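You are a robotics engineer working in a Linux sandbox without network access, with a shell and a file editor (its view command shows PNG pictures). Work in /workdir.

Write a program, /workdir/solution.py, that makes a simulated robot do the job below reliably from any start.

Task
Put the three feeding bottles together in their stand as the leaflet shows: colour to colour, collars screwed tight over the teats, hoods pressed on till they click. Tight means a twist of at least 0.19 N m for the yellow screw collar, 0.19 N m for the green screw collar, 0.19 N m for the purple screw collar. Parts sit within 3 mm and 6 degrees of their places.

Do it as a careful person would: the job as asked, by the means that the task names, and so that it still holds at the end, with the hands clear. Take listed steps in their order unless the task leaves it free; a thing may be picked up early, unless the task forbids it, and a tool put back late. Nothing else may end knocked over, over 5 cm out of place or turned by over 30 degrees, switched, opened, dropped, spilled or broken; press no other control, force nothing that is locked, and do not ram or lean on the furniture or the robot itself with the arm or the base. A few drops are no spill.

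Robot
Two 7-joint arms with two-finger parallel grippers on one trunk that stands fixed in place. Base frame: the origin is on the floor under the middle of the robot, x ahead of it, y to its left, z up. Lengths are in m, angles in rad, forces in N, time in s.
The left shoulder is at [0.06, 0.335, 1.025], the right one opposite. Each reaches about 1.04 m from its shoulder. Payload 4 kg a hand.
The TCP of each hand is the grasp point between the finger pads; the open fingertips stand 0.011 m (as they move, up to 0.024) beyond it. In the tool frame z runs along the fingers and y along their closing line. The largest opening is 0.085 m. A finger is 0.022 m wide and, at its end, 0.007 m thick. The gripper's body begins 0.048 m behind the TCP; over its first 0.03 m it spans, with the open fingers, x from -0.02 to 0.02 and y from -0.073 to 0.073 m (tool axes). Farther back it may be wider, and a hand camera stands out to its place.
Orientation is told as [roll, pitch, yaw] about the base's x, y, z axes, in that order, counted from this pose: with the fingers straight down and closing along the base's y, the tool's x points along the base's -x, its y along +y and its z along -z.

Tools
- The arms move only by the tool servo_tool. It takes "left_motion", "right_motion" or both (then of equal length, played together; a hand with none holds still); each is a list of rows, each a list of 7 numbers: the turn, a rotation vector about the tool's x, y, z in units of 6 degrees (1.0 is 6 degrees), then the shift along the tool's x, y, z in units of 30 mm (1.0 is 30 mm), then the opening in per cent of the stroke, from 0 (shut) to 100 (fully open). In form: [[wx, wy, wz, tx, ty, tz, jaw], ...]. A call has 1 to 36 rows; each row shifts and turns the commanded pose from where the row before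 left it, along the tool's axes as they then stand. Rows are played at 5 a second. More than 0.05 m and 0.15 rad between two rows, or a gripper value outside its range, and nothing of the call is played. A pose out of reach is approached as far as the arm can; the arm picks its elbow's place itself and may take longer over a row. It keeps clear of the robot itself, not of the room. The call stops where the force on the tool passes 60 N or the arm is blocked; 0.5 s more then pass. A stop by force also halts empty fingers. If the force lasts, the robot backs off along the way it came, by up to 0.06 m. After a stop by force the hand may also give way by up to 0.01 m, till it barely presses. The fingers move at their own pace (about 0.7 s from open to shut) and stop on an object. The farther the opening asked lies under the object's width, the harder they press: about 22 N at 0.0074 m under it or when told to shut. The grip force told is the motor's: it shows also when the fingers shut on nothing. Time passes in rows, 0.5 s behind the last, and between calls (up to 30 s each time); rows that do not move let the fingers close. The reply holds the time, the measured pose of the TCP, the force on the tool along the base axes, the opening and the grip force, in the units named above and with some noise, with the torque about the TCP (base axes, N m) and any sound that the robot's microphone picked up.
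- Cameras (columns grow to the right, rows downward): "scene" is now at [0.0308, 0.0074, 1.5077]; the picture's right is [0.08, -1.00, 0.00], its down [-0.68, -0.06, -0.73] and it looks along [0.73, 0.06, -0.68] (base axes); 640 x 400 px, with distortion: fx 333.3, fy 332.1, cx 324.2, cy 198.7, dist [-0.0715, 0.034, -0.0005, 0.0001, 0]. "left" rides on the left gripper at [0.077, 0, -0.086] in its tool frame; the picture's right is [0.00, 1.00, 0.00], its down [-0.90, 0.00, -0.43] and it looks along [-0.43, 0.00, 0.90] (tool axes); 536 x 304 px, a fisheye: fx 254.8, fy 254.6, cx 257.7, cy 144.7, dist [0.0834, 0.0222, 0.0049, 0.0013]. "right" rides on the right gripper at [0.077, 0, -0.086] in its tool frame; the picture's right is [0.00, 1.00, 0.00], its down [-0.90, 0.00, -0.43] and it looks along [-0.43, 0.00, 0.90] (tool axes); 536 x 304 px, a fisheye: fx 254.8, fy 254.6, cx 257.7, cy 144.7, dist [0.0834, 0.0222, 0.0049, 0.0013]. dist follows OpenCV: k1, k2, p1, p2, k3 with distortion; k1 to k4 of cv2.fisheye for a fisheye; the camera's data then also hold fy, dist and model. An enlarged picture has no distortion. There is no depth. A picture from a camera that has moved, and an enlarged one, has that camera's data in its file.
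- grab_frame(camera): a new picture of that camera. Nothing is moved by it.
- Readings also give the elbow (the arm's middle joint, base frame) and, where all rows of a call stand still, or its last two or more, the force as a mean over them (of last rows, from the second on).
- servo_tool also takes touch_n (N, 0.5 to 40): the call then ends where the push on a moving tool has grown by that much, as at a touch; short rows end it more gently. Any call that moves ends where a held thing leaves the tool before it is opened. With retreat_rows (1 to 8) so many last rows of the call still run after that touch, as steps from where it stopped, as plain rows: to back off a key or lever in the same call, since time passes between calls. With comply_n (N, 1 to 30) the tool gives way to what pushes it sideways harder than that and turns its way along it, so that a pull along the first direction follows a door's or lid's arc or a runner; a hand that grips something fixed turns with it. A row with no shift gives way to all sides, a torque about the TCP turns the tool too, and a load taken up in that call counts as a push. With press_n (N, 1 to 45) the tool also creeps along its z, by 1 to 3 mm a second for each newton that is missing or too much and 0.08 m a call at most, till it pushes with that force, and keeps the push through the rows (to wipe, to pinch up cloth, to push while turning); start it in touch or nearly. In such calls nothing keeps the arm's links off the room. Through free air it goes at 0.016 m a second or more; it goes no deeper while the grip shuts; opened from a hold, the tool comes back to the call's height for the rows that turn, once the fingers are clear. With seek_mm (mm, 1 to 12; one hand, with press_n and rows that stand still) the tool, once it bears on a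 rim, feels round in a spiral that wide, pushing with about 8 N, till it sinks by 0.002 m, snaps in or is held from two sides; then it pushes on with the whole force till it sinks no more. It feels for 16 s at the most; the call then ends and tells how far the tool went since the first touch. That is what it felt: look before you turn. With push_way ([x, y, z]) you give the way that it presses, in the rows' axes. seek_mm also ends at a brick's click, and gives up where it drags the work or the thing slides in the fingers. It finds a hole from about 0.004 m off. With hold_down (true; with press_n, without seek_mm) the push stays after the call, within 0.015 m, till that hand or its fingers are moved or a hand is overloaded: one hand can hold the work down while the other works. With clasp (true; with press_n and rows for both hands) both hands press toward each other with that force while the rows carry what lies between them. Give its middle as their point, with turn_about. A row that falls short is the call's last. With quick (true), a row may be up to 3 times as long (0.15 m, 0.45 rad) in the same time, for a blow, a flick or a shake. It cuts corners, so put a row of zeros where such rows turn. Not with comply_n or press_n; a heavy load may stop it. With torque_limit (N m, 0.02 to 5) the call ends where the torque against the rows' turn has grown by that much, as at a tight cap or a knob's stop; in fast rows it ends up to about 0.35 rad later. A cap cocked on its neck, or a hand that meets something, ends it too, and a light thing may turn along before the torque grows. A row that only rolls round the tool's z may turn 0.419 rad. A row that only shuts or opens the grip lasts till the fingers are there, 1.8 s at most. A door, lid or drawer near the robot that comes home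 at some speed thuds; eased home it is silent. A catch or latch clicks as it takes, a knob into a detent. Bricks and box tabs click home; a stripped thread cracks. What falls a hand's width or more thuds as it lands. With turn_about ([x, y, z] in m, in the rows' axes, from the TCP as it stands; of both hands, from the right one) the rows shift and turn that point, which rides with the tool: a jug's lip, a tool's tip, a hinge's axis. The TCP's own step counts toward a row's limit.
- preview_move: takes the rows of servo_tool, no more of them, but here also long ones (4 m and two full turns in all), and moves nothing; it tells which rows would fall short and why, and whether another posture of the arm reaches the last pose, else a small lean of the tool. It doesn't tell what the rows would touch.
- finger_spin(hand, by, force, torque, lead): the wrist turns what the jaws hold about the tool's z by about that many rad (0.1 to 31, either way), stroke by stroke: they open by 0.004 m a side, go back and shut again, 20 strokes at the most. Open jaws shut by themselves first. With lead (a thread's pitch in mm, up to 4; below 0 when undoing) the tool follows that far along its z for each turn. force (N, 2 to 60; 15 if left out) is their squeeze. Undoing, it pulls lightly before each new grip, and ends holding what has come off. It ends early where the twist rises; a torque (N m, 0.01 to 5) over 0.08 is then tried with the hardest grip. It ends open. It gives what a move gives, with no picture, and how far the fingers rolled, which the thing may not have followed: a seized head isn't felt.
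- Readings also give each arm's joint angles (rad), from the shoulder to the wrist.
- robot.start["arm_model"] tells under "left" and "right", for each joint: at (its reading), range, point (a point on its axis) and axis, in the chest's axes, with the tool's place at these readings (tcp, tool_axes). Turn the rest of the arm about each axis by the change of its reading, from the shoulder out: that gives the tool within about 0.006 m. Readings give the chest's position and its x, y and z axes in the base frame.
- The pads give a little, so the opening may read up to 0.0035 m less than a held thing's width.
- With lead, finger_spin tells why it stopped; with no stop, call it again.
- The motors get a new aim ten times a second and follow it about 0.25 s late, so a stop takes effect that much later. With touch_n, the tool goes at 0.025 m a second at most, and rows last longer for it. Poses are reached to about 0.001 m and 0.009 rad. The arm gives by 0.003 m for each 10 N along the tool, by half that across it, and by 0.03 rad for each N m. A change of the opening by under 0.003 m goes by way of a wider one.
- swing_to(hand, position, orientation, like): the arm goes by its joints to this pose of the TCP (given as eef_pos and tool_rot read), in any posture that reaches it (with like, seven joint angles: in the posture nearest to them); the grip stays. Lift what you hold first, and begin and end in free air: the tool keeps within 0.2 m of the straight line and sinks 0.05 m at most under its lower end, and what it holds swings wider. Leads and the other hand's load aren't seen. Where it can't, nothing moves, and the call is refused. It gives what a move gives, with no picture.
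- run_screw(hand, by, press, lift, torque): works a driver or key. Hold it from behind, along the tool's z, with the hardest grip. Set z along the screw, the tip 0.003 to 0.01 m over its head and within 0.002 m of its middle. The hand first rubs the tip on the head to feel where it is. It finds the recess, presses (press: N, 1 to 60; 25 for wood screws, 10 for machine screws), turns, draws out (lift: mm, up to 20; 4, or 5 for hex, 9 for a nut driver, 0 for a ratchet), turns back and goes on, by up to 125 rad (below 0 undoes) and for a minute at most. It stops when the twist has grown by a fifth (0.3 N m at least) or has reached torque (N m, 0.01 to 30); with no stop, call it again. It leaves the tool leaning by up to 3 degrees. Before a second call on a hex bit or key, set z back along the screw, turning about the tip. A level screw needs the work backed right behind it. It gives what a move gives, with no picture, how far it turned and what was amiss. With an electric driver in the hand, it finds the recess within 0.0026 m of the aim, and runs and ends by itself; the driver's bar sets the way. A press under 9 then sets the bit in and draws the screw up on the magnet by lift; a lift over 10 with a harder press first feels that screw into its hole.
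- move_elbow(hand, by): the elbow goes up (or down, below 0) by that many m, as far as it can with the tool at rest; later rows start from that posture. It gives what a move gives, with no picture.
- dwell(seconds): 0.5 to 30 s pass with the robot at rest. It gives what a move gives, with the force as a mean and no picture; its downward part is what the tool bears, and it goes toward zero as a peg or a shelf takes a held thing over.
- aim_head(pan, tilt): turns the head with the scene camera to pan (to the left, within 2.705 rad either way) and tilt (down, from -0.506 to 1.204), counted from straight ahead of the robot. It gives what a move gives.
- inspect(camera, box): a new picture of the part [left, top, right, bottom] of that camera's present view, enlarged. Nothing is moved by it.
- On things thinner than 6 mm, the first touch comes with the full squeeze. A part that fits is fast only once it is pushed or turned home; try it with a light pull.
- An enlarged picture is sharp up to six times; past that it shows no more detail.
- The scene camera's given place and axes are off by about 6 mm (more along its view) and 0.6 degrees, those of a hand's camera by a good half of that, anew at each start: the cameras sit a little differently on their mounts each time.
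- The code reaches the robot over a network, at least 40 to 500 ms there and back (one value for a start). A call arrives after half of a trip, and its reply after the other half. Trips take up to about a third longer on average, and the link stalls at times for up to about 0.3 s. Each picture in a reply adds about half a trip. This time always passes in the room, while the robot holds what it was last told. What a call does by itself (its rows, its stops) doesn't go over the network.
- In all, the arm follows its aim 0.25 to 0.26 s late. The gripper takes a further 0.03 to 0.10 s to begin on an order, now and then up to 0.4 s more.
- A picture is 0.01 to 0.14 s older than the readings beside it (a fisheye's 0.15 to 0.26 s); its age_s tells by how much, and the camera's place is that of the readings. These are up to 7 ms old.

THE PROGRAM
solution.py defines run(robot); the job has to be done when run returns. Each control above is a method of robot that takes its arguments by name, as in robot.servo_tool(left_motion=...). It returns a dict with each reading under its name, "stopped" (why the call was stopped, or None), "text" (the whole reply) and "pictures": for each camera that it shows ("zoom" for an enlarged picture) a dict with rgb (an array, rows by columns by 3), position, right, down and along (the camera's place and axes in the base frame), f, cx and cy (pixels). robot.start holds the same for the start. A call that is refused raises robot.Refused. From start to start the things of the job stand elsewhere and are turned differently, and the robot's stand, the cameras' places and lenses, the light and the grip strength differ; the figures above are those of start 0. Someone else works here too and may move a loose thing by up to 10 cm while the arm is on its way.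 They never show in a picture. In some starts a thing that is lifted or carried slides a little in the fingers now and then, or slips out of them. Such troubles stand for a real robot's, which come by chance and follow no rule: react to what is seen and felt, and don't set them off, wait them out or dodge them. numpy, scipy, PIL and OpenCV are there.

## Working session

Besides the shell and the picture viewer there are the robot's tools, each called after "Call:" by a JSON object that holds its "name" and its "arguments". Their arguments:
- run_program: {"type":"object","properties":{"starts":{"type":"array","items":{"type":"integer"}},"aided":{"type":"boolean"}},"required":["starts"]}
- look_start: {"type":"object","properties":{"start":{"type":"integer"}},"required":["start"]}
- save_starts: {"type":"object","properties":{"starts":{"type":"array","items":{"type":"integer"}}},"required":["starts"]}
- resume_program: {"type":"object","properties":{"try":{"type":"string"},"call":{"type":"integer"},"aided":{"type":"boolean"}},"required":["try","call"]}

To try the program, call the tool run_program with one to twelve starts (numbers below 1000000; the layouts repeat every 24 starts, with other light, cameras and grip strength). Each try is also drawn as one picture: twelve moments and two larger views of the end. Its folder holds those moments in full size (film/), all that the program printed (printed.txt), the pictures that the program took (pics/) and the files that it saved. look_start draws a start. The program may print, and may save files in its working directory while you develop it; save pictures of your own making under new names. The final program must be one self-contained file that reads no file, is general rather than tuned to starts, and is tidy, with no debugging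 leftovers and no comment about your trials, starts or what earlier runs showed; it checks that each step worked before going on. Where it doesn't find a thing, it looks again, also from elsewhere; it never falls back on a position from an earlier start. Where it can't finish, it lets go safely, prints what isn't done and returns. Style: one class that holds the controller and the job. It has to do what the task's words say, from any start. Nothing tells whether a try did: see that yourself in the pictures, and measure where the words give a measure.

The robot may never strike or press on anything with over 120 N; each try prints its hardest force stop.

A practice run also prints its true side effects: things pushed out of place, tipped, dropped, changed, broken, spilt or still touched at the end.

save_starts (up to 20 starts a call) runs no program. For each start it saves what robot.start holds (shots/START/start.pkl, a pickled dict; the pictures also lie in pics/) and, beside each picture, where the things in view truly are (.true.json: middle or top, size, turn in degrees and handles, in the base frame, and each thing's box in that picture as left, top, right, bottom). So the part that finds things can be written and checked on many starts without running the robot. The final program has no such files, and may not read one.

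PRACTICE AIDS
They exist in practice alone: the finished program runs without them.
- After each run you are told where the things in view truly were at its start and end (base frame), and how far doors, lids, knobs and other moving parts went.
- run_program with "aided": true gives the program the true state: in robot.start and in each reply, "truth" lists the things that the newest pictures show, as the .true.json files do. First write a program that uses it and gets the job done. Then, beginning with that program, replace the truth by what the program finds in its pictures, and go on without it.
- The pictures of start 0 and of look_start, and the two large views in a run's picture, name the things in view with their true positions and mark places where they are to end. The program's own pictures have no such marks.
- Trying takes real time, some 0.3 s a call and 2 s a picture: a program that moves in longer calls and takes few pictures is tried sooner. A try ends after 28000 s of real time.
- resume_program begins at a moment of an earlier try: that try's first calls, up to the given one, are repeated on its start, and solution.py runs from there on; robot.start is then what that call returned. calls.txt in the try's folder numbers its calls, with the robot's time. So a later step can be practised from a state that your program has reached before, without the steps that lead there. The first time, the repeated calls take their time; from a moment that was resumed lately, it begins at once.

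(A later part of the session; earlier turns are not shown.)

Call:
{"name": "run_program", "arguments": {"starts": [2,18,22,8,10,11,13,19,23,30,36,24], "aided": true}}

```text
start 2: the program ran to its end; ended at 557 s after 200 calls; force stops 0; side effects: none; picture: runs/028_start2/film.png
truly, at the start (base frame, m): bottle stand middle [0.56, 0.09, 0.915], turned -90.0 degrees; yellow feeding bottle middle [0.489, 0.577, 0.954], turned -85.0 degrees; wide teat middle [0.497, 0.37, 0.926], turned -5.0 degrees; green feeding bottle middle [0.475, 0.101, 0.954], turned 93.0 degrees; wide teat middle [0.644, 0.229, 0.922], turned -106.0 degrees; purple feeding bottle middle [0.602, 0.468, 0.958], turned -70.0 degrees; wide teat middle [0.498, 0.303, 0.926], turned 171.0 degrees; yellow screw collar middle [0.54, -0.298, 0.914], turned -70.0 degrees; yellow bottle hood middle [0.625, -0.11, 0.927], turned 105.0 degrees; green screw collar middle [0.483, -0.111, 0.915], turned 0.0 degrees; green bottle hood middle [0.618, -0.205, 0.927], turned -90.0 degrees; purple screw collar middle [0.53, -0.204, 0.914], turned -90.0 degrees; purple bottle hood middle [0.618, -0.291, 0.927], turned -90.0 degrees; bottle tray middle [0.558, 0.382, 0.906], turned -90.0 degrees; collar tray middle [0.574, -0.205, 0.906], turned -90.0 degrees; clear feeding bottle middle [0.745, 0.31, 0.975], turned -90.0 degrees
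truly, at the end (base frame, m): bottle stand middle [0.56, 0.09, 0.915], turned -90.0 degrees; yellow feeding bottle middle [0.489, 0.577, 0.954], turned -85.0 degrees; wide teat middle [0.497, 0.37, 0.926], turned -5.0 degrees; green feeding bottle middle [0.561, 0.09, 0.962], turned 77.0 degrees; wide teat middle [0.644, 0.229, 0.922], turned -106.0 degrees; purple feeding bottle middle [0.56, 0.001, 0.962], turned -117.0 degrees; wide teat middle [0.498, 0.303, 0.926], turned 171.0 degrees; yellow screw collar middle [0.54, -0.298, 0.914], turned -70.0 degrees; yellow bottle hood middle [0.625, -0.11, 0.927], turned 105.0 degrees; green screw collar middle [0.483, -0.111, 0.915], turned 0.0 degrees; green bottle hood middle [0.618, -0.205, 0.927], turned -90.0 degrees; purple screw collar middle [0.53, -0.204, 0.914], turned -90.0 degrees; purple bottle hood middle [0.618, -0.291, 0.927], turned -90.0 degrees; bottle leaflet middle [0.655, 0.786, 1.033], turned -94.0 degrees
truly, parts that move: formula water dispenser amount dial turns from 0 (shut) to 110 (open) degrees: 0 at the start, 0 to 0 on the way, 0 at the end; formula water dispenser start button slides from 0 (shut) to 3 (open) mm: -0 at the start, -0 to -0 on the way, -0 at the end; probe thermometer power button slides from 0 (shut) to 2 (open) mm: -0 at the start, -0 to -0 on the way, -0 at the end
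Trouble: the yellow bottle is no longer where it was.
Trouble: the yellow bottle is no longer where it was.
Trouble: the fingers missed the yellow bottle.
Trouble: the yellow bottle is no longer where it was.
Trouble: the yellow bottle is no longer where it was.
Trouble: the yellow bottle is no longer where it was.
Trouble: the yellow bottle is no longer where it was.
Trouble: the yellow bottle is no longer where it was.
Trouble: the yellow bottle is no longer where it was.
Not done: yellow bottle, yellow teat, green teat, purple teat, yellow collar, green collar, purple collar, yellow tightening, green tightening, purple tightening, yellow hood, green hood, purple hood.
clock 557.3 troubles 16

start 18: the program ran to its end; ended at 1418 s after 562 calls; force stops 0; side effects: none; picture: runs/028_start18/film.png
truly, at the start (base frame, m): bottle stand middle [0.558, 0.196, 0.915], turned -93.0 degrees; yellow feeding bottle middle [0.602, 0.485, 0.958], turned -111.0 degrees; wide teat middle [0.479, 0.713, 0.922], turned -81.0 degrees; green feeding bottle middle [0.459, 0.192, 0.954], turned -87.0 degrees; wide teat middle [0.653, 0.231, 0.922], turned -63.0 degrees; purple feeding bottle middle [0.604, 0.571, 0.958], turned -71.0 degrees; wide teat middle [0.665, 0.157, 0.922], turned 48.0 degrees; yellow screw collar middle [0.543, -0.197, 0.914], turned -157.0 degrees; yellow bottle hood middle [0.602, -0.016, 0.927], turned -90.0 degrees; green screw collar middle [0.504, -0.009, 0.914], turned -8.0 degrees; green bottle hood middle [0.602, -0.102, 0.927], turned -90.0 degrees; purple screw collar middle [0.514, -0.102, 0.914], turned -90.0 degrees; purple bottle hood middle [0.684, 0.053, 0.923], turned -1.0 degrees; collar tray middle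 [0.558, -0.102, 0.906], turned -90.0 degrees; squeezed orange peel middle [0.735, -0.05, 0.913], turned -90.0 degrees; orange half middle [0.68, -0.338, 0.922], turned -90.0 degrees
truly, at the end (base frame, m): bottle stand middle [0.558, 0.195, 0.915], turned -93.0 degrees; yellow feeding bottle middle [0.563, 0.282, 0.962], turned -92.0 degrees; wide teat middle [0.563, 0.282, 1.034], turned 173.0 degrees; green feeding bottle middle [0.559, 0.196, 0.962], turned -114.0 degrees; wide teat middle [0.559, 0.196, 1.034], turned -50.0 degrees; purple feeding bottle middle [0.552, 0.107, 0.962], turned -150.0 degrees; wide teat middle [0.552, 0.108, 1.034], turned 69.0 degrees; yellow screw collar middle [0.563, 0.282, 1.014], turned 43.0 degrees; yellow bottle hood middle [0.563, 0.282, 1.04], turned -75.0 degrees; green screw collar middle [0.559, 0.196, 1.014], turned -143.0 degrees; green bottle hood middle [0.559, 0.196, 1.04], turned -88.0 degrees; purple screw collar middle [0.552, 0.107, 1.014], turned 108.0 degrees; purple bottle hood middle [0.552, 0.107, 1.04], turned 29.0 degrees; bottle tray middle [0.558, 0.485, 0.906], turned -91.0 degrees
truly, parts that move: formula water dispenser amount dial turns from 0 (shut) to 110 (open) degrees: 0 at the start, 0 to 0 on the way, 0 at the end; probe thermometer power button slides from 0 (shut) to 2 (open) mm: -0 at the start, -0 to -0 on the way, -0 at the end; formula water dispenser start button slides from 0 (shut) to 3 (open) mm: -0 at the start, -0 to -0 on the way, -0 at the end
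Trouble: a finger came down on something beside the green collar.
Trouble: a finger came down on something beside the green collar.
All three bottles are together: collars tight, hoods clicked on.
clock 1417.7 troubles 2

start 22: the program ran to its end; ended at 1204 s after 562 calls; force stops 0; side effects: none; picture: runs/028_start22/film.png
truly, at the start (base frame, m): bottle stand middle [0.61, 0.14, 0.915], turned -90.0 degrees; yellow feeding bottle middle [0.642, 0.441, 0.958], turned -113.0 degrees; wide teat middle [0.557, 0.531, 0.926], turned -93.0 degrees; green feeding bottle middle [0.637, 0.355, 0.958], turned -93.0 degrees; wide teat middle [0.52, 0.245, 0.922], turned 79.0 degrees; purple feeding bottle middle [0.647, 0.526, 0.958], turned -73.0 degrees; wide teat middle [0.521, 0.176, 0.922], turned -77.0 degrees; yellow screw collar middle [0.575, -0.176, 0.914], turned 35.0 degrees; yellow bottle hood middle [0.71, 0.234, 0.923], turned -76.0 degrees; green screw collar middle [0.599, -0.05, 0.914], turned -180.0 degrees; green bottle hood middle [0.663, -0.145, 0.927], turned -92.0 degrees; purple screw collar middle [0.705, 0.072, 0.91], turned -72.0 degrees; purple bottle hood middle [0.661, -0.231, 0.927], turned -92.0 degrees; collar tray middle [0.619, -0.144, 0.906], turned -92.0 degrees
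truly, at the end (base frame, m): bottle stand middle [0.61, 0.14, 0.915], turned -90.0 degrees; yellow feeding bottle middle [0.61, 0.229, 0.962], turned -176.0 degrees; wide teat middle [0.61, 0.23, 1.034], turned -107.0 degrees; green feeding bottle middle [0.611, 0.14, 0.962], turned -125.0 degrees; wide teat middle [0.61, 0.052, 1.034], turned 103.0 degrees; purple feeding bottle middle [0.61, 0.052, 0.962], turned -149.0 degrees; wide teat middle [0.611, 0.14, 1.034], turned -127.0 degrees; yellow screw collar middle [0.61, 0.229, 1.014], turned -126.0 degrees; yellow bottle hood middle [0.61, 0.229, 1.04], turned -67.0 degrees; green screw collar middle [0.611, 0.14, 1.014], turned 43.0 degrees; green bottle hood middle [0.611, 0.14, 1.04], turned 2.0 degrees; purple screw collar middle [0.61, 0.052, 1.014], turned 93.0 degrees; purple bottle hood middle [0.61, 0.052, 1.04], turned -36.0 degrees; bottle tray middle [0.598, 0.443, 0.906], turned -93.0 degrees
truly, parts that move: formula water dispenser amount dial turns from 0 (shut) to 110 (open) degrees: 0 at the start, 0 to 0 on the way, 0 at the end; formula water dispenser start button slides from 0 (shut) to 3 (open) mm: -0 at the start, -0 to -0 on the way, -0 at the end; probe thermometer power button slides from 0 (shut) to 2 (open) mm: -0 at the start, -0 to -0 on the way, -0 at the end
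Trouble: something is in the turning hand's way.
All three bottles are together: collars tight, hoods clicked on.
clock 1203.7 troubles 1

start 8: the program ran to its end; ended at 1193 s after 549 calls; force stops 0; side effects: none; picture: runs/028_start8/film.png
truly, at the start (base frame, m): bottle stand middle [0.523, 0.028, 0.915], turned -89.0 degrees; yellow feeding bottle middle [0.684, 0.381, 0.954], turned 83.0 degrees; wide teat middle [0.48, 0.548, 0.922], turned 33.0 degrees; green feeding bottle middle [0.604, 0.311, 0.958], turned -107.0 degrees; wide teat middle [0.506, 0.399, 0.926], turned -139.0 degrees; purple feeding bottle middle [0.602, 0.418, 0.958], turned -70.0 degrees; wide teat middle [0.529, 0.273, 0.926], turned 8.0 degrees; yellow screw collar middle [0.53, -0.344, 0.914], turned 81.0 degrees; yellow bottle hood middle [0.637, 0.015, 0.923], turned -40.0 degrees; green screw collar middle [0.514, -0.166, 0.914], turned -90.0 degrees; green bottle hood middle [0.591, -0.242, 0.927], turned -105.0 degrees; purple screw collar middle [0.514, -0.252, 0.914], turned -90.0 degrees; purple bottle hood middle [0.602, -0.338, 0.927], turned -90.0 degrees; collar tray middle [0.558, -0.252, 0.906], turned -90.0 degrees; bottle tray middle [0.558, 0.332, 0.906], turned -90.0 degrees; squeezed orange peel middle [0.735, -0.2, 0.913], turned -90.0 degrees
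truly, at the end (base frame, m): bottle stand middle [0.523, 0.027, 0.915], turned -89.0 degrees; yellow feeding bottle middle [0.52, 0.115, 0.962], turned 44.0 degrees; wide teat middle [0.525, -0.06, 1.034], turned -7.0 degrees; green feeding bottle middle [0.522, 0.027, 0.962], turned -127.0 degrees; wide teat middle [0.522, 0.027, 1.034], turned 179.0 degrees; purple feeding bottle middle [0.524, -0.06, 0.962], turned -130.0 degrees; wide teat middle [0.52, 0.115, 1.034], turned -10.0 degrees; yellow screw collar middle [0.52, 0.115, 1.014], turned -110.0 degrees; yellow bottle hood middle [0.52, 0.115, 1.04], turned -27.0 degrees; green screw collar middle [0.522, 0.027, 1.014], turned 90.0 degrees; green bottle hood middle [0.522, 0.027, 1.04], turned -87.0 degrees; purple screw collar middle [0.524, -0.06, 1.014], turned 127.0 degrees; purple bottle hood middle [0.524, -0.06, 1.04], turned -20.0 degrees; bottle leaflet middle [0.642, 0.716, 1.033], turned -95.0 degrees
truly, parts that move: formula water dispenser amount dial turns from 0 (shut) to 110 (open) degrees: 0 at the start, 0 to 0 on the way, 0 at the end; formula water dispenser start button slides from 0 (shut) to 3 (open) mm: -0 at the start, -0 to -0 on the way, -0 at the end; probe thermometer power button slides from 0 (shut) to 2 (open) mm: -0 at the start, -0 to -0 on the way, -0 at the end
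Trouble: a finger came down on something beside the yellow collar.
All three bottles are together: collars tight, hoods clicked on.
clock 1193.5 troubles 1

start 10: the program ran to its end; ended at 1210 s after 553 calls; force stops 0; side effects: none; picture: runs/028_start10/film.png
truly, at the start (base frame, m): bottle stand middle [0.61, 0.09, 0.915], turned -90.0 degrees; yellow feeding bottle middle [0.659, 0.375, 0.958], turned -108.0 degrees; wide teat middle [0.566, 0.457, 0.926], turned -88.0 degrees; green feeding bottle middle [0.663, 0.289, 0.958], turned -88.0 degrees; wide teat middle [0.554, 0.646, 0.922], turned -61.0 degrees; purple feeding bottle middle [0.656, 0.461, 0.958], turned -68.0 degrees; wide teat middle [0.55, 0.367, 0.926], turned 11.0 degrees; yellow screw collar middle [0.551, -0.293, 0.914], turned -89.0 degrees; yellow bottle hood middle [0.709, -0.018, 0.923], turned 120.0 degrees; green screw collar middle [0.522, 0.002, 0.91], turned -180.0 degrees; green bottle hood middle [0.638, -0.206, 0.927], turned -89.0 degrees; purple screw collar middle [0.532, -0.121, 0.914], turned -18.0 degrees; purple bottle hood middle [0.732, -0.294, 0.923], turned -50.0 degrees; collar tray middle [0.594, -0.206, 0.906], turned -89.0 degrees; bottle tray middle [0.615, 0.373, 0.906], turned -88.0 degrees
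truly, at the end (base frame, m): bottle stand middle [0.61, 0.09, 0.915], turned -90.0 degrees; yellow feeding bottle middle [0.611, 0.178, 0.962], turned -178.0 degrees; wide teat middle [0.611, 0.177, 1.034], turned -117.0 degrees; green feeding bottle middle [0.61, 0.09, 0.962], turned -148.0 degrees; wide teat middle [0.609, 0.003, 1.034], turned -155.0 degrees; purple feeding bottle middle [0.609, 0.003, 0.962], turned -133.0 degrees; wide teat middle [0.611, 0.091, 1.034], turned -16.0 degrees; yellow screw collar middle [0.611, 0.178, 1.014], turned -175.0 degrees; yellow bottle hood middle [0.611, 0.178, 1.04], turned 97.0 degrees; green screw collar middle [0.61, 0.09, 1.014], turned -72.0 degrees; green bottle hood middle [0.61, 0.09, 1.04], turned -54.0 degrees; purple screw collar middle [0.609, 0.003, 1.014], turned 175.0 degrees; purple bottle hood middle [0.609, 0.003, 1.04], turned -1.0 degrees
truly, parts that move: formula water dispenser amount dial turns from 0 (shut) to 110 (open) degrees: 0 at the start, 0 to 0 on the way, 0 at the end; formula water dispenser start button slides from 0 (shut) to 3 (open) mm: -0 at the start, -0 to -0 on the way, -0 at the end; probe thermometer power button slides from 0 (shut) to 2 (open) mm: -0 at the start, -0 to -0 on the way, -0 at the end
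Trouble: the purple bottle is no longer where it was.
All three bottles are together: collars tight, hoods clicked on.
clock 1209.8 troubles 1

start 11: the program ran to its end; ended at 1388 s after 635 calls; force stops 0; side effects: none; picture: runs/028_start11/film.png
truly, at the start (base frame, m): bottle stand middle [0.63, -0.02, 0.915], turned -124.0 degrees; yellow feeding bottle middle [0.652, 0.282, 0.958], turned -110.0 degrees; wide teat middle [0.544, 0.279, 0.926], turned -7.0 degrees; green feeding bottle middle [0.632, 0.192, 0.958], turned -177.0 degrees; wide teat middle [0.735, 0.406, 0.922], turned 0.0 degrees; purple feeding bottle middle [0.647, 0.383, 0.958], turned 136.0 degrees; wide teat middle [0.562, 0.196, 0.926], turned -90.0 degrees; yellow screw collar middle [0.564, -0.388, 0.914], turned -90.0 degrees; yellow bottle hood middle [0.665, -0.226, 0.927], turned 108.0 degrees; green screw collar middle [0.564, -0.216, 0.914], turned -90.0 degrees; green bottle hood middle [0.652, -0.302, 0.927], turned -90.0 degrees; purple screw collar middle [0.554, -0.303, 0.914], turned -163.0 degrees; purple bottle hood middle [0.733, -0.377, 0.923], turned -114.0 degrees; collar tray middle [0.608, -0.302, 0.906], turned -90.0 degrees; bottle tray middle [0.608, 0.282, 0.906], turned -90.0 degrees; clear feeding bottle middle [0.795, 0.21, 0.975], turned -90.0 degrees
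truly, at the end (base frame, m): bottle stand middle [0.631, -0.02, 0.915], turned -124.0 degrees; yellow feeding bottle middle [0.68, 0.052, 0.962], turned -109.0 degrees; wide teat middle [0.681, 0.052, 1.034], turned -46.0 degrees; green feeding bottle middle [0.632, -0.02, 0.962], turned -146.0 degrees; wide teat middle [0.582, -0.094, 1.034], turned -66.0 degrees; purple feeding bottle middle [0.582, -0.093, 0.962], turned 91.0 degrees; wide teat middle [0.632, -0.02, 1.034], turned -97.0 degrees; yellow screw collar middle [0.68, 0.052, 1.014], turned 173.0 degrees; yellow bottle hood middle [0.68, 0.052, 1.04], turned 80.0 degrees; green screw collar middle [0.632, -0.02, 1.014], turned 69.0 degrees; green bottle hood middle [0.632, -0.02, 1.04], turned -65.0 degrees; purple screw collar middle [0.582, -0.093, 1.014], turned 44.0 degrees; purple bottle hood middle [0.582, -0.093, 1.04], turned -65.0 degrees; bottle leaflet middle [0.708, 0.669, 1.033], turned -74.0 degrees
truly, parts that move: formula water dispenser amount dial turns from 0 (shut) to 110 (open) degrees: 0 at the start, 0 to 0 on the way, 0 at the end; probe thermometer power button slides from 0 (shut) to 2 (open) mm: -0 at the start, -0 to -0 on the way, -0 at the end; formula water dispenser start button slides from 0 (shut) to 3 (open) mm: -0 at the start, -0 to -0 on the way, -0 at the end
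Trouble: a finger came down on something beside the teat.
Trouble: a finger came down on something beside the teat.
Trouble: a finger came down on something beside the teat.
Trouble: a finger came down on something beside the teat.
All three bottles are together: collars tight, hoods clicked on.
clock 1387.8 troubles 4

start 13: the program ran to its end; ended at 1216 s after 545 calls; force stops 0; side effects: none; picture: runs/028_start13/film.png
truly, at the start (base frame, m): bottle stand middle [0.66, 0.14, 0.915], turned -90.0 degrees; yellow feeding bottle middle [0.781, 0.522, 0.954], turned -92.0 degrees; wide teat middle [0.706, 0.416, 0.926], turned 143.0 degrees; green feeding bottle middle [0.702, 0.346, 0.958], turned -90.0 degrees; wide teat middle [0.593, 0.337, 0.926], turned -33.0 degrees; purple feeding bottle middle [0.646, 0.506, 0.958], turned 48.0 degrees; wide teat middle [0.748, 0.264, 0.922], turned 165.0 degrees; yellow screw collar middle [0.781, -0.186, 0.91], turned 93.0 degrees; yellow bottle hood middle [0.658, -0.057, 0.927], turned 71.0 degrees; green screw collar middle [0.564, 0.074, 0.91], turned -170.0 degrees; green bottle hood middle [0.702, -0.152, 0.927], turned -90.0 degrees; purple screw collar middle [0.617, -0.225, 0.914], turned -67.0 degrees; purple bottle hood middle [0.702, -0.238, 0.927], turned -90.0 degrees; collar tray middle [0.658, -0.152, 0.906], turned -90.0 degrees; bottle tray middle [0.658, 0.432, 0.906], turned -90.0 degrees
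truly, at the end (base frame, m): bottle stand middle [0.66, 0.141, 0.915], turned -90.0 degrees; yellow feeding bottle middle [0.659, 0.229, 0.962], turned -137.0 degrees; wide teat middle [0.661, 0.14, 1.034], turned 117.0 degrees; green feeding bottle middle [0.661, 0.14, 0.962], turned -116.0 degrees; wide teat middle [0.66, 0.053, 1.034], turned -40.0 degrees; purple feeding bottle middle [0.66, 0.053, 0.962], turned -33.0 degrees; wide teat middle [0.659, 0.229, 1.034], turned -170.0 degrees; yellow screw collar middle [0.659, 0.229, 1.014], turned -31.0 degrees; yellow bottle hood middle [0.659, 0.229, 1.04], turned 34.0 degrees; green screw collar middle [0.661, 0.14, 1.014], turned -58.0 degrees; green bottle hood middle [0.661, 0.14, 1.04], turned -17.0 degrees; purple screw collar middle [0.66, 0.053, 1.014], turned 142.0 degrees; purple bottle hood middle [0.66, 0.053, 1.04], turned -66.0 degrees
truly, parts that move: formula water dispenser amount dial turns from 0 (shut) to 110 (open) degrees: 0 at the start, 0 to 0 on the way, 0 at the end; probe thermometer power button slides from 0 (shut) to 2 (open) mm: -0 at the start, -0 to -0 on the way, -0 at the end
All three bottles are together: collars tight, hoods clicked on.
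clock 1216.3 troubles 0

start 19: the program ran to its end; ended at 179 s after 68 calls; force stops 0; side effects: none; picture: runs/028_start19/film.png
truly, at the start (base frame, m): bottle stand middle [0.66, 0.04, 0.915], turned -90.0 degrees; yellow feeding bottle middle [0.721, 0.343, 0.958], turned -110.0 degrees; wide teat middle [0.725, 0.235, 0.926], turned -30.0 degrees; green feeding bottle middle [0.616, 0.252, 0.958], turned 145.0 degrees; wide teat middle [0.646, 0.4, 0.926], turned 176.0 degrees; purple feeding bottle middle [0.721, 0.429, 0.958], turned -70.0 degrees; wide teat middle [0.564, 0.051, 0.922], turned 20.0 degrees; yellow screw collar middle [0.63, -0.329, 0.914], turned -88.0 degrees; yellow bottle hood middle [0.757, 0.022, 0.923], turned -158.0 degrees; green screw collar middle [0.632, -0.15, 0.914], turned 84.0 degrees; green bottle hood middle [0.715, -0.24, 0.927], turned -88.0 degrees; purple screw collar middle [0.632, -0.257, 0.914], turned 1.0 degrees; purple bottle hood middle [0.717, -0.163, 0.927], turned -162.0 degrees; collar tray middle [0.671, -0.242, 0.906], turned -88.0 degrees
truly, at the end (base frame, m): bottle stand middle [0.66, 0.04, 0.915], turned -90.0 degrees; yellow feeding bottle middle [0.721, 0.343, 0.958], turned -110.0 degrees; wide teat middle [0.725, 0.235, 0.926], turned -30.0 degrees; green feeding bottle middle [0.616, 0.252, 0.958], turned 145.0 degrees; wide teat middle [0.646, 0.4, 0.926], turned 176.0 degrees; purple feeding bottle middle [0.721, 0.429, 0.958], turned -70.0 degrees; wide teat middle [0.564, 0.051, 0.922], turned 20.0 degrees; yellow screw collar middle [0.63, -0.329, 0.914], turned -88.0 degrees; yellow bottle hood middle [0.757, 0.022, 0.923], turned -158.0 degrees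; green screw collar middle [0.632, -0.15, 0.914], turned 84.0 degrees; green bottle hood middle [0.715, -0.24, 0.927], turned -88.0 degrees; purple screw collar middle [0.632, -0.257, 0.914], turned 1.0 degrees; purple bottle hood middle [0.717, -0.163, 0.927], turned -162.0 degrees
truly, parts that move: formula water dispenser amount dial turns from 0 (shut) to 110 (open) degrees: 0 at the start, 0 to 0 on the way, 0 at the end; probe thermometer power button slides from 0 (shut) to 2 (open) mm: -0 at the start, -0 to -0 on the way, -0 at the end
Trouble: no hand can get at the purple bottle.
Trouble: no hand can get at the purple bottle.
Trouble: no hand can get at the purple bottle.
Trouble: no hand can get at the purple bottle.
Trouble: no hand can get at the purple bottle.
Trouble: no hand can get at the purple bottle.
Trouble: no hand can get at the purple bottle.
Trouble: no hand can get at the purple bottle.
Not done: yellow bottle, green bottle, purple bottle, yellow teat, green teat, purple teat, yellow collar, green collar, purple collar, yellow tightening, green tightening, purple tightening, yellow hood, green hood, purple hood.
clock 178.9 troubles 16

start 23: the program ran to its end; ended at 1322 s after 635 calls; force stops 0; side effects: none; picture: runs/028_start23/film.png
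truly, at the start (base frame, m): bottle stand middle [0.666, 0.099, 0.915], turned -99.0 degrees; yellow feeding bottle middle [0.641, 0.33, 0.958], turned 79.0 degrees; wide teat middle [0.792, 0.456, 0.922], turned 5.0 degrees; green feeding bottle middle [0.557, 0.128, 0.954], turned -89.0 degrees; wide teat middle [0.545, 0.401, 0.926], turned 56.0 degrees; purple feeding bottle middle [0.652, 0.468, 0.958], turned -70.0 degrees; wide teat middle [0.565, 0.565, 0.922], turned 127.0 degrees; yellow screw collar middle [0.564, -0.288, 0.914], turned -90.0 degrees; yellow bottle hood middle [0.652, -0.116, 0.927], turned -90.0 degrees; green screw collar middle [0.564, -0.116, 0.914], turned -90.0 degrees; green bottle hood middle [0.732, -0.234, 0.923], turned -111.0 degrees; purple screw collar middle [0.522, 0.01, 0.91], turned 34.0 degrees; purple bottle hood middle [0.56, -0.194, 0.927], turned -4.0 degrees; collar tray middle [0.608, -0.202, 0.906], turned -90.0 degrees
truly, at the end (base frame, m): bottle stand middle [0.667, 0.099, 0.915], turned -100.0 degrees; yellow feeding bottle middle [0.682, 0.187, 0.962], turned 36.0 degrees; wide teat middle [0.653, 0.012, 1.034], turned -44.0 degrees; green feeding bottle middle [0.666, 0.099, 0.962], turned -129.0 degrees; wide teat middle [0.683, 0.187, 1.034], turned 35.0 degrees; purple feeding bottle middle [0.652, 0.012, 0.962], turned -113.0 degrees; wide teat middle [0.667, 0.1, 1.034], turned 28.0 degrees; yellow screw collar middle [0.682, 0.187, 1.014], turned 114.0 degrees; yellow bottle hood middle [0.682, 0.187, 1.04], turned -106.0 degrees; green screw collar middle [0.666, 0.099, 1.014], turned 139.0 degrees; green bottle hood middle [0.666, 0.099, 1.04], turned -66.0 degrees; purple screw collar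 middle [0.652, 0.012, 1.014], turned -148.0 degrees; purple bottle hood middle [0.652, 0.012, 1.04], turned 1.0 degrees
truly, parts that move: formula water dispenser amount dial turns from 0 (shut) to 110 (open) degrees: 0 at the start, 0 to 0 on the way, 0 at the end; formula water dispenser start button slides from 0 (shut) to 3 (open) mm: -0 at the start, -0 to -0 on the way, -0 at the end; probe thermometer power button slides from 0 (shut) to 2 (open) mm: -0 at the start, -0 to -0 on the way, -0 at the end; steam steriliser start button slides from 0 (shut) to 3 (open) mm: -0 at the start, -0 to -0 on the way, -0 at the end
Trouble: the teat is no longer where it was.
All three bottles are together: collars tight, hoods clicked on.
clock 1322.2 troubles 1

start 30: the program ran to its end; ended at 1186 s after 549 calls; force stops 0; side effects: none; picture: runs/028_start30/film.png
truly, at the start (base frame, m): bottle stand middle [0.56, 0.196, 0.915], turned -89.0 degrees; yellow feeding bottle middle [0.601, 0.51, 0.958], turned -6.0 degrees; wide teat middle [0.465, 0.304, 0.922], turned -139.0 degrees; green feeding bottle middle [0.659, 0.15, 0.954], turned 31.0 degrees; wide teat middle [0.522, 0.522, 0.926], turned -173.0 degrees; purple feeding bottle middle [0.555, 0.383, 0.958], turned -169.0 degrees; wide teat middle [0.684, 0.506, 0.922], turned -142.0 degrees; yellow screw collar middle [0.517, -0.181, 0.914], turned -99.0 degrees; yellow bottle hood middle [0.452, 0.128, 0.923], turned -155.0 degrees; green screw collar middle [0.502, -0.005, 0.914], turned -91.0 degrees; green bottle hood middle [0.589, -0.092, 0.927], turned -91.0 degrees; purple screw collar middle [0.501, -0.091, 0.914], turned -91.0 degrees; purple bottle hood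 middle [0.589, -0.178, 0.927], turned -91.0 degrees; collar tray middle [0.545, -0.092, 0.906], turned -91.0 degrees
truly, at the end (base frame, m): bottle stand middle [0.56, 0.196, 0.915], turned -90.0 degrees; yellow feeding bottle middle [0.559, 0.284, 0.962], turned -69.0 degrees; wide teat middle [0.559, 0.284, 1.034], turned -171.0 degrees; green feeding bottle middle [0.56, 0.195, 0.962], turned 21.0 degrees; purple feeding bottle middle [0.562, 0.107, 0.962], turned -180.0 degrees; yellow screw collar middle [0.559, 0.284, 1.014], turned 124.0 degrees; yellow bottle hood middle [0.559, 0.284, 1.04], turned 129.0 degrees; green screw collar middle [0.56, 0.195, 1.014], turned 91.0 degrees; green bottle hood middle [0.56, 0.195, 1.04], turned -77.0 degrees; purple screw collar middle [0.562, 0.107, 1.014], turned 104.0 degrees; purple bottle hood middle [0.562, 0.107, 1.04], turned -105.0 degrees; bottle leaflet middle [0.582, 0.865, 1.033], turned -98.0 degrees; bottle tray middle [0.558, 0.482, 0.906], turned -90.0 degrees
truly, parts that move: formula water dispenser amount dial turns from 0 (shut) to 110 (open) degrees: 0 at the start, 0 to 0 on the way, 0 at the end; probe thermometer power button slides from 0 (shut) to 2 (open) mm: -0 at the start, -0 to -0 on the way, -0 at the end; formula water dispenser start button slides from 0 (shut) to 3 (open) mm: -0 at the start, -0 to -0 on the way, -0 at the end
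Trouble: the yellow hood is no longer where it was.
All three bottles are together: collars tight, hoods clicked on.
clock 1185.7 troubles 1

start 36: the program ran to its end; ended at 154 s after 66 calls; force stops 0; side effects: none; picture: runs/028_start36/film.png
truly, at the start (base frame, m): bottle stand middle [0.659, 0.077, 0.915], turned -90.0 degrees; yellow feeding bottle middle [0.764, 0.22, 0.954], turned 173.0 degrees; wide teat middle [0.6, 0.34, 0.926], turned 143.0 degrees; green feeding bottle middle [0.7, 0.514, 0.958], turned -16.0 degrees; wide teat middle [0.589, 0.581, 0.922], turned -82.0 degrees; purple feeding bottle middle [0.689, 0.402, 0.958], turned 10.0 degrees; wide teat middle [0.561, 0.189, 0.922], turned 29.0 degrees; yellow screw collar middle [0.614, -0.288, 0.914], turned -90.0 degrees; yellow bottle hood middle [0.785, -0.243, 0.923], turned -83.0 degrees; green screw collar middle [0.614, -0.116, 0.914], turned -90.0 degrees; green bottle hood middle [0.702, -0.202, 0.927], turned -90.0 degrees; purple screw collar middle [0.54, 0.061, 0.91], turned 58.0 degrees; purple bottle hood middle [0.702, -0.288, 0.927], turned -90.0 degrees; bottle tray middle [0.66, 0.417, 0.906], turned -98.0 degrees
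truly, at the end (base frame, m): bottle stand middle [0.659, 0.077, 0.915], turned -90.0 degrees; yellow feeding bottle middle [0.764, 0.22, 0.954], turned 173.0 degrees; wide teat middle [0.6, 0.34, 0.926], turned 143.0 degrees; green feeding bottle middle [0.7, 0.514, 0.958], turned -16.0 degrees; wide teat middle [0.589, 0.581, 0.922], turned -82.0 degrees; purple feeding bottle middle [0.689, 0.402, 0.958], turned 10.0 degrees; wide teat middle [0.561, 0.189, 0.922], turned 29.0 degrees; yellow screw collar middle [0.614, -0.288, 0.914], turned -90.0 degrees; yellow bottle hood middle [0.785, -0.243, 0.923], turned -83.0 degrees; green screw collar middle [0.614, -0.116, 0.914], turned -90.0 degrees; green bottle hood middle [0.702, -0.202, 0.927], turned -90.0 degrees; purple screw collar middle [0.54, 0.061, 0.91], turned 58.0 degrees; purple bottle hood middle [0.702, -0.288, 0.927], turned -90.0 degrees
truly, parts that move: formula water dispenser amount dial turns from 0 (shut) to 110 (open) degrees: 0 at the start, 0 to 0 on the way, 0 at the end; probe thermometer power button slides from 0 (shut) to 2 (open) mm: -0 at the start, -0 to -0 on the way, -0 at the end
Trouble: no hand can get at the green bottle.
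Trouble: no hand can get at the green bottle.
Trouble: no hand can get at the green bottle.
Trouble: no hand can get at the green bottle.
Trouble: no hand can get at the green bottle.
Trouble: no hand can get at the green bottle.
Trouble: no hand can get at the green bottle.
Trouble: no hand can get at the green bottle.
Not done: yellow bottle, green bottle, purple bottle, yellow teat, green teat, purple teat, yellow collar, green collar, purple collar, yellow tightening, green tightening, purple tightening, yellow hood, green hood, purple hood.
clock 153.7 troubles 16

start 24: the program ran to its end; ended at 1428 s after 553 calls; force stops 0; side effects: none; picture: runs/028_start24/film.png
truly, at the start (base frame, m): bottle stand middle [0.61, 0.04, 0.915], turned -90.0 degrees; yellow feeding bottle middle [0.734, 0.355, 0.954], turned 73.0 degrees; wide teat middle [0.544, 0.412, 0.926], turned 15.0 degrees; green feeding bottle middle [0.64, 0.251, 0.958], turned -92.0 degrees; wide teat middle [0.543, 0.327, 0.926], turned 164.0 degrees; purple feeding bottle middle [0.624, 0.418, 0.958], turned -93.0 degrees; wide teat middle [0.522, 0.136, 0.922], turned -69.0 degrees; yellow screw collar middle [0.575, -0.336, 0.914], turned -89.0 degrees; yellow bottle hood middle [0.705, 0.151, 0.923], turned 87.0 degrees; green screw collar middle [0.715, 0.017, 0.91], turned -174.0 degrees; green bottle hood middle [0.663, -0.148, 0.927], turned -167.0 degrees; purple screw collar middle [0.581, -0.211, 0.914], turned 169.0 degrees; purple bottle hood middle [0.663, -0.335, 0.927], turned -89.0 degrees; bottle tray middle [0.599, 0.338, 0.906], turned -92.0 degrees; collar tray middle [0.618, -0.249, 0.906], turned -89.0 degrees; clear feeding bottle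 middle [0.795, 0.26, 0.975], turned -90.0 degrees
truly, at the end (base frame, m): bottle stand middle [0.61, 0.04, 0.915], turned -90.0 degrees; yellow feeding bottle middle [0.609, 0.129, 0.962], turned 29.0 degrees; wide teat middle [0.61, 0.129, 1.034], turned -55.0 degrees; green feeding bottle middle [0.611, 0.04, 0.962], turned -130.0 degrees; wide teat middle [0.61, 0.039, 1.034], turned 168.0 degrees; purple feeding bottle middle [0.609, -0.048, 0.962], turned -166.0 degrees; wide teat middle [0.609, -0.049, 1.034], turned -71.0 degrees; yellow screw collar middle [0.609, 0.129, 1.014], turned -175.0 degrees; yellow bottle hood middle [0.609, 0.129, 1.04], turned 52.0 degrees; green screw collar middle [0.611, 0.04, 1.014], turned 11.0 degrees; green bottle hood middle [0.611, 0.04, 1.04], turned -150.0 degrees; purple screw collar middle [0.609, -0.048, 1.014], turned 16.0 degrees; purple bottle hood middle [0.609, -0.048, 1.04], turned -22.0 degrees; bottle leaflet middle [0.673, 0.714, 1.033], turned -98.0 degrees
truly, parts that move: formula water dispenser amount dial turns from 0 (shut) to 110 (open) degrees: 0 at the start, 0 to 0 on the way, 0 at the end; formula water dispenser start button slides from 0 (shut) to 3 (open) mm: -0 at the start, -0 to -0 on the way, -0 at the end; probe thermometer power button slides from 0 (shut) to 2 (open) mm: -0 at the start, -0 to -0 on the way, -0 at the end
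All three bottles are together: collars tight, hoods clicked on.
clock 1428.3 troubles 0
```

```bash
cd /workdir; ls runs/028_start19 | head; grep "FOUND\|FIT" runs/028_start36/log.txt | cut -c1-150 | head -16; grep "FOUND\|FIT" runs/028_start19/log.txt | cut -c1-150| head -14; diff <(sed -n '/def grasps/,/def plan_view/p' old/src_026/c_move.py) <(sed -n '/def effort/,/def pinches/p' src/c_move.py)
```

```text
calls.txt
film
film.png
log.txt
pics
printed.txt
solution.py
state67.pkl
truth.jsonl
NOTE FOUND yellow bottle score 0.51 | ERR [-0.8  0.7  1.5] tilt 0
NOTE FOUND teat score 0.55 | ERR [-1.5 -0.6  1.6] tilt 0
NOTE FOUND green hood score 0.53 | ERR [ 0.1 -1.2  1.3] tilt 0
NOTE FOUND green collar score 0.50 | ERR [-0.6 -1.2  1.4] tilt 0
NOTE FOUND purple collar score 0.54 | ERR [-1.6 -1.   2. ] tilt 0
NOTE FOUND yellow collar score 0.64 | ERR [ 0.2 -2.   1.2] tilt 0
NOTE FOUND purple hood score 0.44 | ERR [-0.2 -0.3  1.5] tilt 0
NOTE FOUND yellow hood score 0.44 | ERR [-1.3  0.5  1.5] tilt 0
NOTE FOUND teat score 0.47 | ERR [-1.3  0.4  0.4] tilt 0
NOTE FOUND purple bottle score 0.46 | ERR [ 0.5  1.7 -0.6] tilt 0
NOTE FOUND teat score 0.46 | ERR [-0.6 -0.9  2.8] tilt 0
NOTE FOUND green bottle score 0.35 | ERR [ -48.6 -422.5   13.9] tilt 0
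NOTE FOUND green bottle score 0.45 | ERR [1.2 1.  0.7] tilt 0
NOTE FOUND teat score 0.53 | ERR [1.7 1.2 0.5] tilt 0
NOTE FOUND teat score 0.70 | ERR [0.9 0.1 1.4] tilt 0
NOTE FOUND yellow hood score 0.50 | ERR [1.5 0.4 1.5] tilt 0
NOTE FOUND green collar score 0.54 | ERR [ 1.3 -0.5  0.6] tilt 0
NOTE FOUND purple collar score 0.55 | ERR [ 0.4 -0.7  0.9] tilt 0
NOTE FOUND green hood score 0.54 | ERR [ 1.1 -0.7  1.4] tilt 0
NOTE FOUND purple hood score 0.51 | ERR [ 0.8 -0.7  1.4] tilt 0
NOTE FOUND yellow collar score 0.58 | ERR [ 1.  -0.7  0. ] tilt 0
NOTE FOUND teat score 0.54 | ERR [0.3 0.7 0.4] tilt 0
NOTE FOUND yellow bottle score 0.47 | ERR [0.4 0.4 0. ] tilt 0
NOTE FOUND purple bottle score 0.41 | ERR [ -53.2 -474.1   -1. ] tilt 0
1,2c1,10
<     def grasps(self, hand, kind, foot, straight, but, rims=()):
<         """For each lean, the best pose to hold such a part standing at this foot, and its cost.
---
>     def effort(self, hand, poses, opening, straight, but):
>         """A cost for coming down to each pose and going up again, the lowest stretch without leaning further."""
>         heights = poses[..., 2] + 0.05, poses[..., 2] + 0.10, self.table + TRAVEL_HEIGHT
>         above = [raised(hand, poses, z) for z in heights]
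>         cost = np.max([strain(hand, way) for way in (poses, lifted(poses, straight), *above)], 0)
>         cost += ((above[-1][..., 4] - poses[..., 4]) / (15 * DEG)) ** 2
>         able = np.isfinite(cost)
>         if able.any():
>             cost[able] += np.max([self.crowding(way[able], opening, but) for way in (poses, *above[:2])], 0)
>         return cost
4,5c12,13
<         The hand has to be able to rise from there by the given distance without leaning further.
<         """
---
>     def grasps(self, hand, kind, foot, straight, but, rims=()):
>         """For each lean, the best pose to hold such a part standing at this foot, and its cost."""
7c15
<         headings = bearing(hand, foot) + np.arange(-130, 131, 10) * DEG
---
>         headings = bearing(hand, foot) + HEADINGS
9,11c17
<         above = [raised(hand, poses, z) for z in (poses[..., 2] + 0.05, poses[..., 2] + 0.10, self.table + TRAVEL_HEIGHT)]
<         cost = np.max([strain(hand, way) for way in (poses, lifted(poses, straight), *above)], 0)
<         cost += 0.1 * (headings - bearing(hand, foot)) ** 2
---
>         cost = self.effort(hand, poses, shape.opening, straight, but) + 0.1 * HEADINGS ** 2
16,21c22
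<         cost += ((above[-1][..., 4] - poses[..., 4]) / (15 * DEG)) ** 2
<         able = np.isfinite(cost)
<         if able.any():
<             cost[able] += np.max([self.crowding(way[able], shape.opening, but) for way in (poses, *above[:2])], 0)
<         best = cost.argmin(1)
<         return poses[np.arange(len(LEANS)), best], cost.min(1)
---
>         return poses[np.arange(len(LEANS)), cost.argmin(1)], cost.min(1)
24c25
<         """The hand and the two poses, of equal lean, that take a part to the goal most easily."""
---
>         """The hand and the two poses, of equal lean, that take a standing part to the goal most easily."""
30a32,34
>             if part.kind == "bottle":
>                 # At a greater lean the camera looks into the bottle's mouth and cannot see it tilt in the fingers.
>                 cost += excess(LEANS, 18 * DEG, 4 * DEG)
32c36
<             plans.append(SimpleNamespace(hand=hand, pick=picks[best], put=puts[best], cost=cost[best]))
---
>             plans.append(SimpleNamespace(hand=hand, pick=picks[best], put=puts[best], goal=goal, cost=cost[best]))
35c39
<     def plan_view(self, hand, target, height, slants, tilts, like):
---
>     def pinches(self, hand, part, points, headings, floors):
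```

```bash
cd /workdir; grep -n "yellow bottle\|yellow\b.*bottle\|bottle yellow" runs/028_start2/log.txt | cut -c1-190 | head -40
```

```text
60:NOTE recognise bottle yellow [ 0.708  -0.153   0.9719] -> bottle [ 0.6997 -0.1539  0.9032] tilt 0 score 0.11
113:NOTE recognise bottle yellow [0.696  0.156  0.9722] -> bottle [0.7416 0.133  0.9013] tilt 31 score 0.12
115:NOTE recognise bottle yellow [ 0.597  -0.036   0.9722] -> bottle [ 0.6289 -0.1178  0.8887] tilt 39 score 0.16
117:NOTE recognise bottle yellow [ 0.42   -0.03    0.9722] -> bottle [ 0.4552 -0.0953  0.8825] tilt 68 score 0.27
118:NOTE colour bottle yellow strength 0.17 off -0.39
119:NOTE FOUND yellow bottle score 0.27 | ERR [ -83.8 -672.3   -7.4] tilt 0
199:NOTE FIT yellow bottle left cost inf pick [ 0.4547 -0.0947  1.0011 -0.8279  0.1047] put [ 0.5598  0.1788  0.9832 -0.6525  0.1047]
204:NOTE LOCATE yellow bottle moved [10.2 15.5 13.6 ] tilt 81.5 level False score 0.22 | ERR [ -77.  -657.1   -6.3] tilt 0
205:PRINT Trouble: the yellow bottle is no longer where it was.
209:NOTE recognise bottle yellow [ 0.3    -0.249   0.9722] -> bottle [ 0.3897 -0.2803  0.9275] tilt 97 score 0.22
211:NOTE recognise bottle yellow [ 0.3    -0.156   0.9722] -> bottle [ 0.2886 -0.2218  0.9551] tilt 99 score 0.27
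212:NOTE colour bottle yellow strength 0.13 off -0.37
213:NOTE FOUND yellow bottle score 0.27 | ERR [-200.4 -745.5   -7.5] tilt 0
214:NOTE FIT yellow bottle left cost inf pick [ 0.288  -0.2203  1.031  -1.1812  0.2094] put [ 0.5591  0.1793  0.984  -0.6525  0.2094]
222:NOTE LOCATE yellow bottle moved [-11.3   0.3   -7.6] tilt 90.7 level False score 0.13 | ERR [-211.6 -744.5   -7.2] tilt 0
223:PRINT Trouble: the yellow bottle is no longer where it was.
227:NOTE recognise bottle yellow [ 0.639  -0.375   0.9722] -> bottle [ 0.6811 -0.4553  0.8947] tilt 46 score 0.26
228:NOTE colour bottle yellow strength 0.75 off -0.35
229:NOTE FOUND yellow bottle score 0.26 | ERR [ 175.1 -997.7    4. ] tilt 0
230:NOTE FIT yellow bottle right cost inf pick [ 0.6786 -0.4543  0.9966 -0.3659  0.3142] put [0.5589 0.1761 0.9846 0.9727 0.3142]
236:NOTE LOCATE yellow bottle moved [  0.1   8.1  -16.8] tilt 25.1 level False score 0.35 | ERR [  180.7 -1004.4    -1.7] tilt 0
238:NOTE PICK yellow bottle left cost 7.4 pick [ 0.6625 -0.4151  0.9693 -1.0419  0.9774] put [0.5981 0.4656 0.9802 0.59   0.4189]
242:NOTE LOCATE yellow bottle moved [ 1.2 -1.8 -5.3] tilt 23.6 level False score 0.26 | ERR [  184.4 -1006.5    -6.4] tilt 0
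246:PRINT Trouble: the fingers missed the yellow bottle.
250:NOTE FIT yellow bottle right cost inf pick [ 0.6799 -0.4481  0.9745 -0.3558  0.3142] put [0.5589 0.1761 0.9846 0.9727 0.3142]
256:NOTE LOCATE yellow bottle moved [-4.1  2.3   2.5] tilt 19.8 level False score 0.08 | ERR [  183.6 -1006.4    -2.5] tilt 0
257:PRINT Trouble: the yellow bottle is no longer where it was.
261:NOTE recognise bottle yellow [ 0.663  -0.423   0.9722] -> bottle [ 0.673  -0.4331  0.9118] tilt 13 score 0.39
262:NOTE colour bottle yellow strength 0.61 off -0.42
263:NOTE FOUND yellow bottle score 0.39 | ERR [  174.5 -1002.5    10.4] tilt 0
264:NOTE FIT yellow bottle right cost 1.5 pick [ 0.6704 -0.4322  0.9883 -0.3332  0.3142] put [0.5589 0.1761 0.9846 0.9727 0.3142]
270:NOTE LOCATE yellow bottle moved [ 0.4 -1.2 -0.4] tilt 15.7 level False score 0.34 | ERR [  173.7 -1001.4     9.4] tilt 0
271:NOTE PICK yellow bottle right cost 1.5 pick [ 0.6708 -0.4335  0.9878 -0.3352  0.3142] put [0.5597 0.175  0.9846 0.9708 0.3142]
275:NOTE LOCATE yellow bottle moved [  9.4  -11.1  -0.7] tilt 15.5 level False score 0.09 | ERR [  186.3 -1010.2     8.7] tilt 0
276:PRINT Trouble: the yellow bottle is no longer where it was.
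282:NOTE recognise bottle yellow [ 0.663  -0.423   0.9722] -> bottle [ 0.672  -0.4331  0.9115] tilt 15 score 0.35
283:NOTE colour bottle yellow strength 0.52 off -0.45
284:NOTE FOUND yellow bottle score 0.35 | ERR [  172.9 -1001.      9.8] tilt 0
285:NOTE FIT yellow bottle right cost 1.5 pick [ 0.6694 -0.4322  0.9879 -0.3335  0.3142] put [0.5597 0.175  0.9846 0.9708 0.3142]
291:NOTE LOCATE yellow bottle moved [ 0.7 -3.1  0.5] tilt 16.5 level False score 0.34 | ERR [  173.6 -1001.8     9.8] tilt 0
```

```bash
cd /workdir; grep -n -B4 "FOUND green bottle" runs/028_start36/log.txt | cut -c1-200; grep -n -B4 "FOUND purple bottle" runs/028_start19/log.txt | cut -c1-200; sed -n '50,122p' runs/028_start2/log.txt | grep -v "servo\|colour" | cut -c1-130 | grep -B1 "bottle\|grab"; diff <(sed -n '/def candidates/,/def survey_poses/p' old/src_026/d_see.py) /dev/null | cut -c3- | head -90
```

```text
113-NOTE colour bottle green strength 0.28 off -3.58
114-#65 inspect {'camera': 'left', 'box': [179, 6, 337, 164]}
115-NOTE recognise bottle green [0.6588 0.0765 0.9787] -> bottle [0.6536 0.0749 0.9206] tilt 18 score 0.35
116-NOTE colour bottle green strength 0.43 off 0.00
117:NOTE FOUND green bottle score 0.35 | ERR [ -48.6 -422.5   13.9] tilt 0
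121-NOTE colour bottle purple strength -0.02 off -16.95
122-#67 inspect {'camera': 'left', 'box': [201, 0, 342, 140]}
123-NOTE recognise bottle purple [ 0.6602 -0.048   0.9784] -> bottle [ 0.6585 -0.0179  0.9772] tilt 148 score 0.41
124-NOTE colour bottle purple strength 0.32 off -0.14
125:NOTE FOUND purple bottle score 0.41 | ERR [ -53.2 -474.1   -1. ] tilt 0
NOTE FOUND purple hood score 0.49 | ERR [ 0.7 -0.2 -0.1] tilt 0
#29 grab_frame {'camera': 'right'}
#30 inspect {'camera': 'right', 'box': [174, 0, 315, 140]}
NOTE recognise bottle yellow [ 0.708  -0.153   0.9719] -> bottle [ 0.6997 -0.1539  0.9032] tilt 0 score 0.11
#31 inspect {'camera': 'right', 'box': [25, 91, 145, 211]}
NOTE recognise bottle green [0.477  0.099  0.9719] -> bottle [0.4757 0.1023 0.8991] tilt 0 score 0.48
NOTE FOUND green bottle score 0.48 | ERR [ 0.7  1.3 -0.1] tilt 0
--
NOTE FOUND yellow collar score 0.54 | ERR [ 0.5 -0.9 -0.8] tilt 0
#34 grab_frame {'camera': 'right'}
#37 grab_frame {'camera': 'left'}
#38 grab_frame {'camera': 'left'}
--
NOTE calibrated left [   -0.4734     1.7364     2.2758     6.9659    -1.4439    -4.156    560.5144    90.3334   930.6874 -1569.857
#48 grab_frame {'camera': 'left'}
--
NOTE recognise teat None [0.363  0.024  0.9162] -> teat [0.3858 0.0232 0.8987] tilt 0 score 0.09
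#52 grab_frame {'camera': 'left'}
#53 inspect {'camera': 'left', 'box': [26, 6, 150, 129]}
NOTE recognise bottle purple [0.603  0.471  0.9722] -> bottle [0.6026 0.4703 0.9024] tilt 0 score 0.44
NOTE FOUND purple bottle score 0.44 | ERR [ 0.6  2.3 -1.6] tilt 0
--
NOTE FOUND teat score 0.54 | ERR [0.4 0.6 0.1] tilt 0
#56 grab_frame {'camera': 'left'}
#58 grab_frame {'camera': 'left'}
#60 grab_frame {'camera': 'left'}
#61 inspect {'camera': 'left', 'box': [79, 20, 223, 164]}
NOTE recognise bottle yellow [0.696  0.156  0.9722] -> bottle [0.7416 0.133  0.9013] tilt 31 score 0.12
#62 inspect {'camera': 'left', 'box': [205, 0, 335, 129]}
NOTE recognise bottle yellow [ 0.597  -0.036   0.9722] -> bottle [ 0.6289 -0.1178  0.8887] tilt 39 score 0.16
#63 inspect {'camera': 'left', 'box': [312, 0, 442, 130]}
NOTE recognise bottle yellow [ 0.42   -0.03    0.9722] -> bottle [ 0.4552 -0.0953  0.8825] tilt 68 score 0.27
NOTE FOUND yellow bottle score 0.27 | ERR [ -83.8 -672.3   -7.4] tilt 0
NOTE FIT purple bottle left cost 1.0 pick [0.5999 0.4696 0.9788 0.2443 0.3142] put [ 0.5583  0.0038  0.9846 -0.5865  0.3142]
67d0
    def candidates(self, view, kind, colour):
        """Places on the counter at which the whole view has the colour that such a part would have, best first."""
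        (radius, height), spacing = PARTS[kind].patch, 0.003
        points, rgb = self.map_of(view, height + TRAY_FLOOR / 2, spacing)
        full = {"bottle": 0.1, "teat": 0.2}.get(kind, 0.3)
        like = np.clip(tint(rgb, colour) / full, 0, 1)
        toward = self.eye(view) - points
        toward = np.float32(unit(toward[..., 1::-1]))
        cells = np.float32(np.moveaxis(np.indices(like.shape)[::-1], 0, -1))

        def around(radius, arc):
            turns = [np.float32([[np.cos(a), np.sin(a)], [-np.sin(a), np.cos(a)]]) for a in np.linspace(-arc, arc, 9)]
            return np.mean([look_up(like, cells + toward @ turn * (radius / spacing)) for turn in turns], 0)

        # A bottle's band shows on its near side only.
        arc = 1.0 if kind == "bottle" else 2.8
        merit = around(radius, arc) - around(PARTS[kind].bulk[0][0] + 0.01, arc)
        if kind == "bottle":
            merit -= around(radius / 2, 2.8)
        merit = cv2.GaussianBlur(merit, (0, 0), 1.0)
        peaks = (merit == cv2.dilate(merit, np.ones((19, 19)))) & (merit > 0.45)
        return points[peaks][np.argsort(-merit[peaks])] - height * UP

    def recognise(self, hand, kind, colour, foot):
        """Looks closely at a place; returns the part of this colour that stands there, if any."""
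        guess = SimpleNamespace(kind=kind, colour=colour, foot=foot, axis=UP, level=False, rims=[])
        view = self.picture(hand, middle(guess), tallness(kind) / 2 + 0.04)
        rivals = ("collar", "hood") if kind in ("collar", "hood") else (kind,)
        free = freedom(np.diag([0.006, 0.006, 0.002]))
        part = max((self.match(view, altered(guess, kind=rival), free) for rival in rivals), key=lambda part: part.score)
        self.note(f"recognise {kind} {colour} {foot} -> {part.kind} {part.foot} score {part.score:.2f}")
        if part.score > GOOD_MATCH and self.has_colour(view, part):
            part.foot[2] = max(part.foot[2], self.table)
            return part
        return None

    def scan(self, hand, near=None):
        """Looks for the missing parts in the hand's view, and for any that has newly come near the given place."""
        view = self.picture(hand)
        wanted = self.missing() if near is None else self.missing() + [(part.kind, part.colour) for part in self.loose()]
        for kind, colour in dict.fromkeys(wanted):
            for foot in self.candidates(view, kind, colour)[:8]:
                lacking = (kind, colour) in self.missing()
                known = [(part.foot, 0.03) for part in self.parts] + [(ring, 0.055) for ring in self.rings.values()]
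                if any(apart(foot, place) < room for place, room in known) or apart(foot, self.eye(view)) > 0.3:
                    continue
                if lacking or (near is not None and apart(foot, near) < 0.15):
                    self.enter(self.recognise(hand, kind, colour, foot))

    def enter(self, part):
        """Notes a part that was found, in place of the nearest loose one like it if there would be too many."""
        if part is None or any(apart(part.foot, other.foot) < 0.02 for other in self.parts):
            return
        if (part.kind, part.colour) not in self.missing():
            alike = [other for other in self.loose([part.kind]) if other.colour == part.colour]
            if not alike:
                return
            self.forget(min(alike, key=lambda other: apart(other.foot, part.foot)))
        self.note(f"FOUND {named(part)} score {part.score:.2f}", part)
        self.parts.append(part)

    def forget(self, part):
        self.parts = [other for other in self.parts if other is not part]
        self.fitted = {place: other for place, other in self.fitted.items() if other is not part}
        self.last_seen, self.searches = part.foot.copy(), 0

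    def survey_poses(self, hand, again=False):
```

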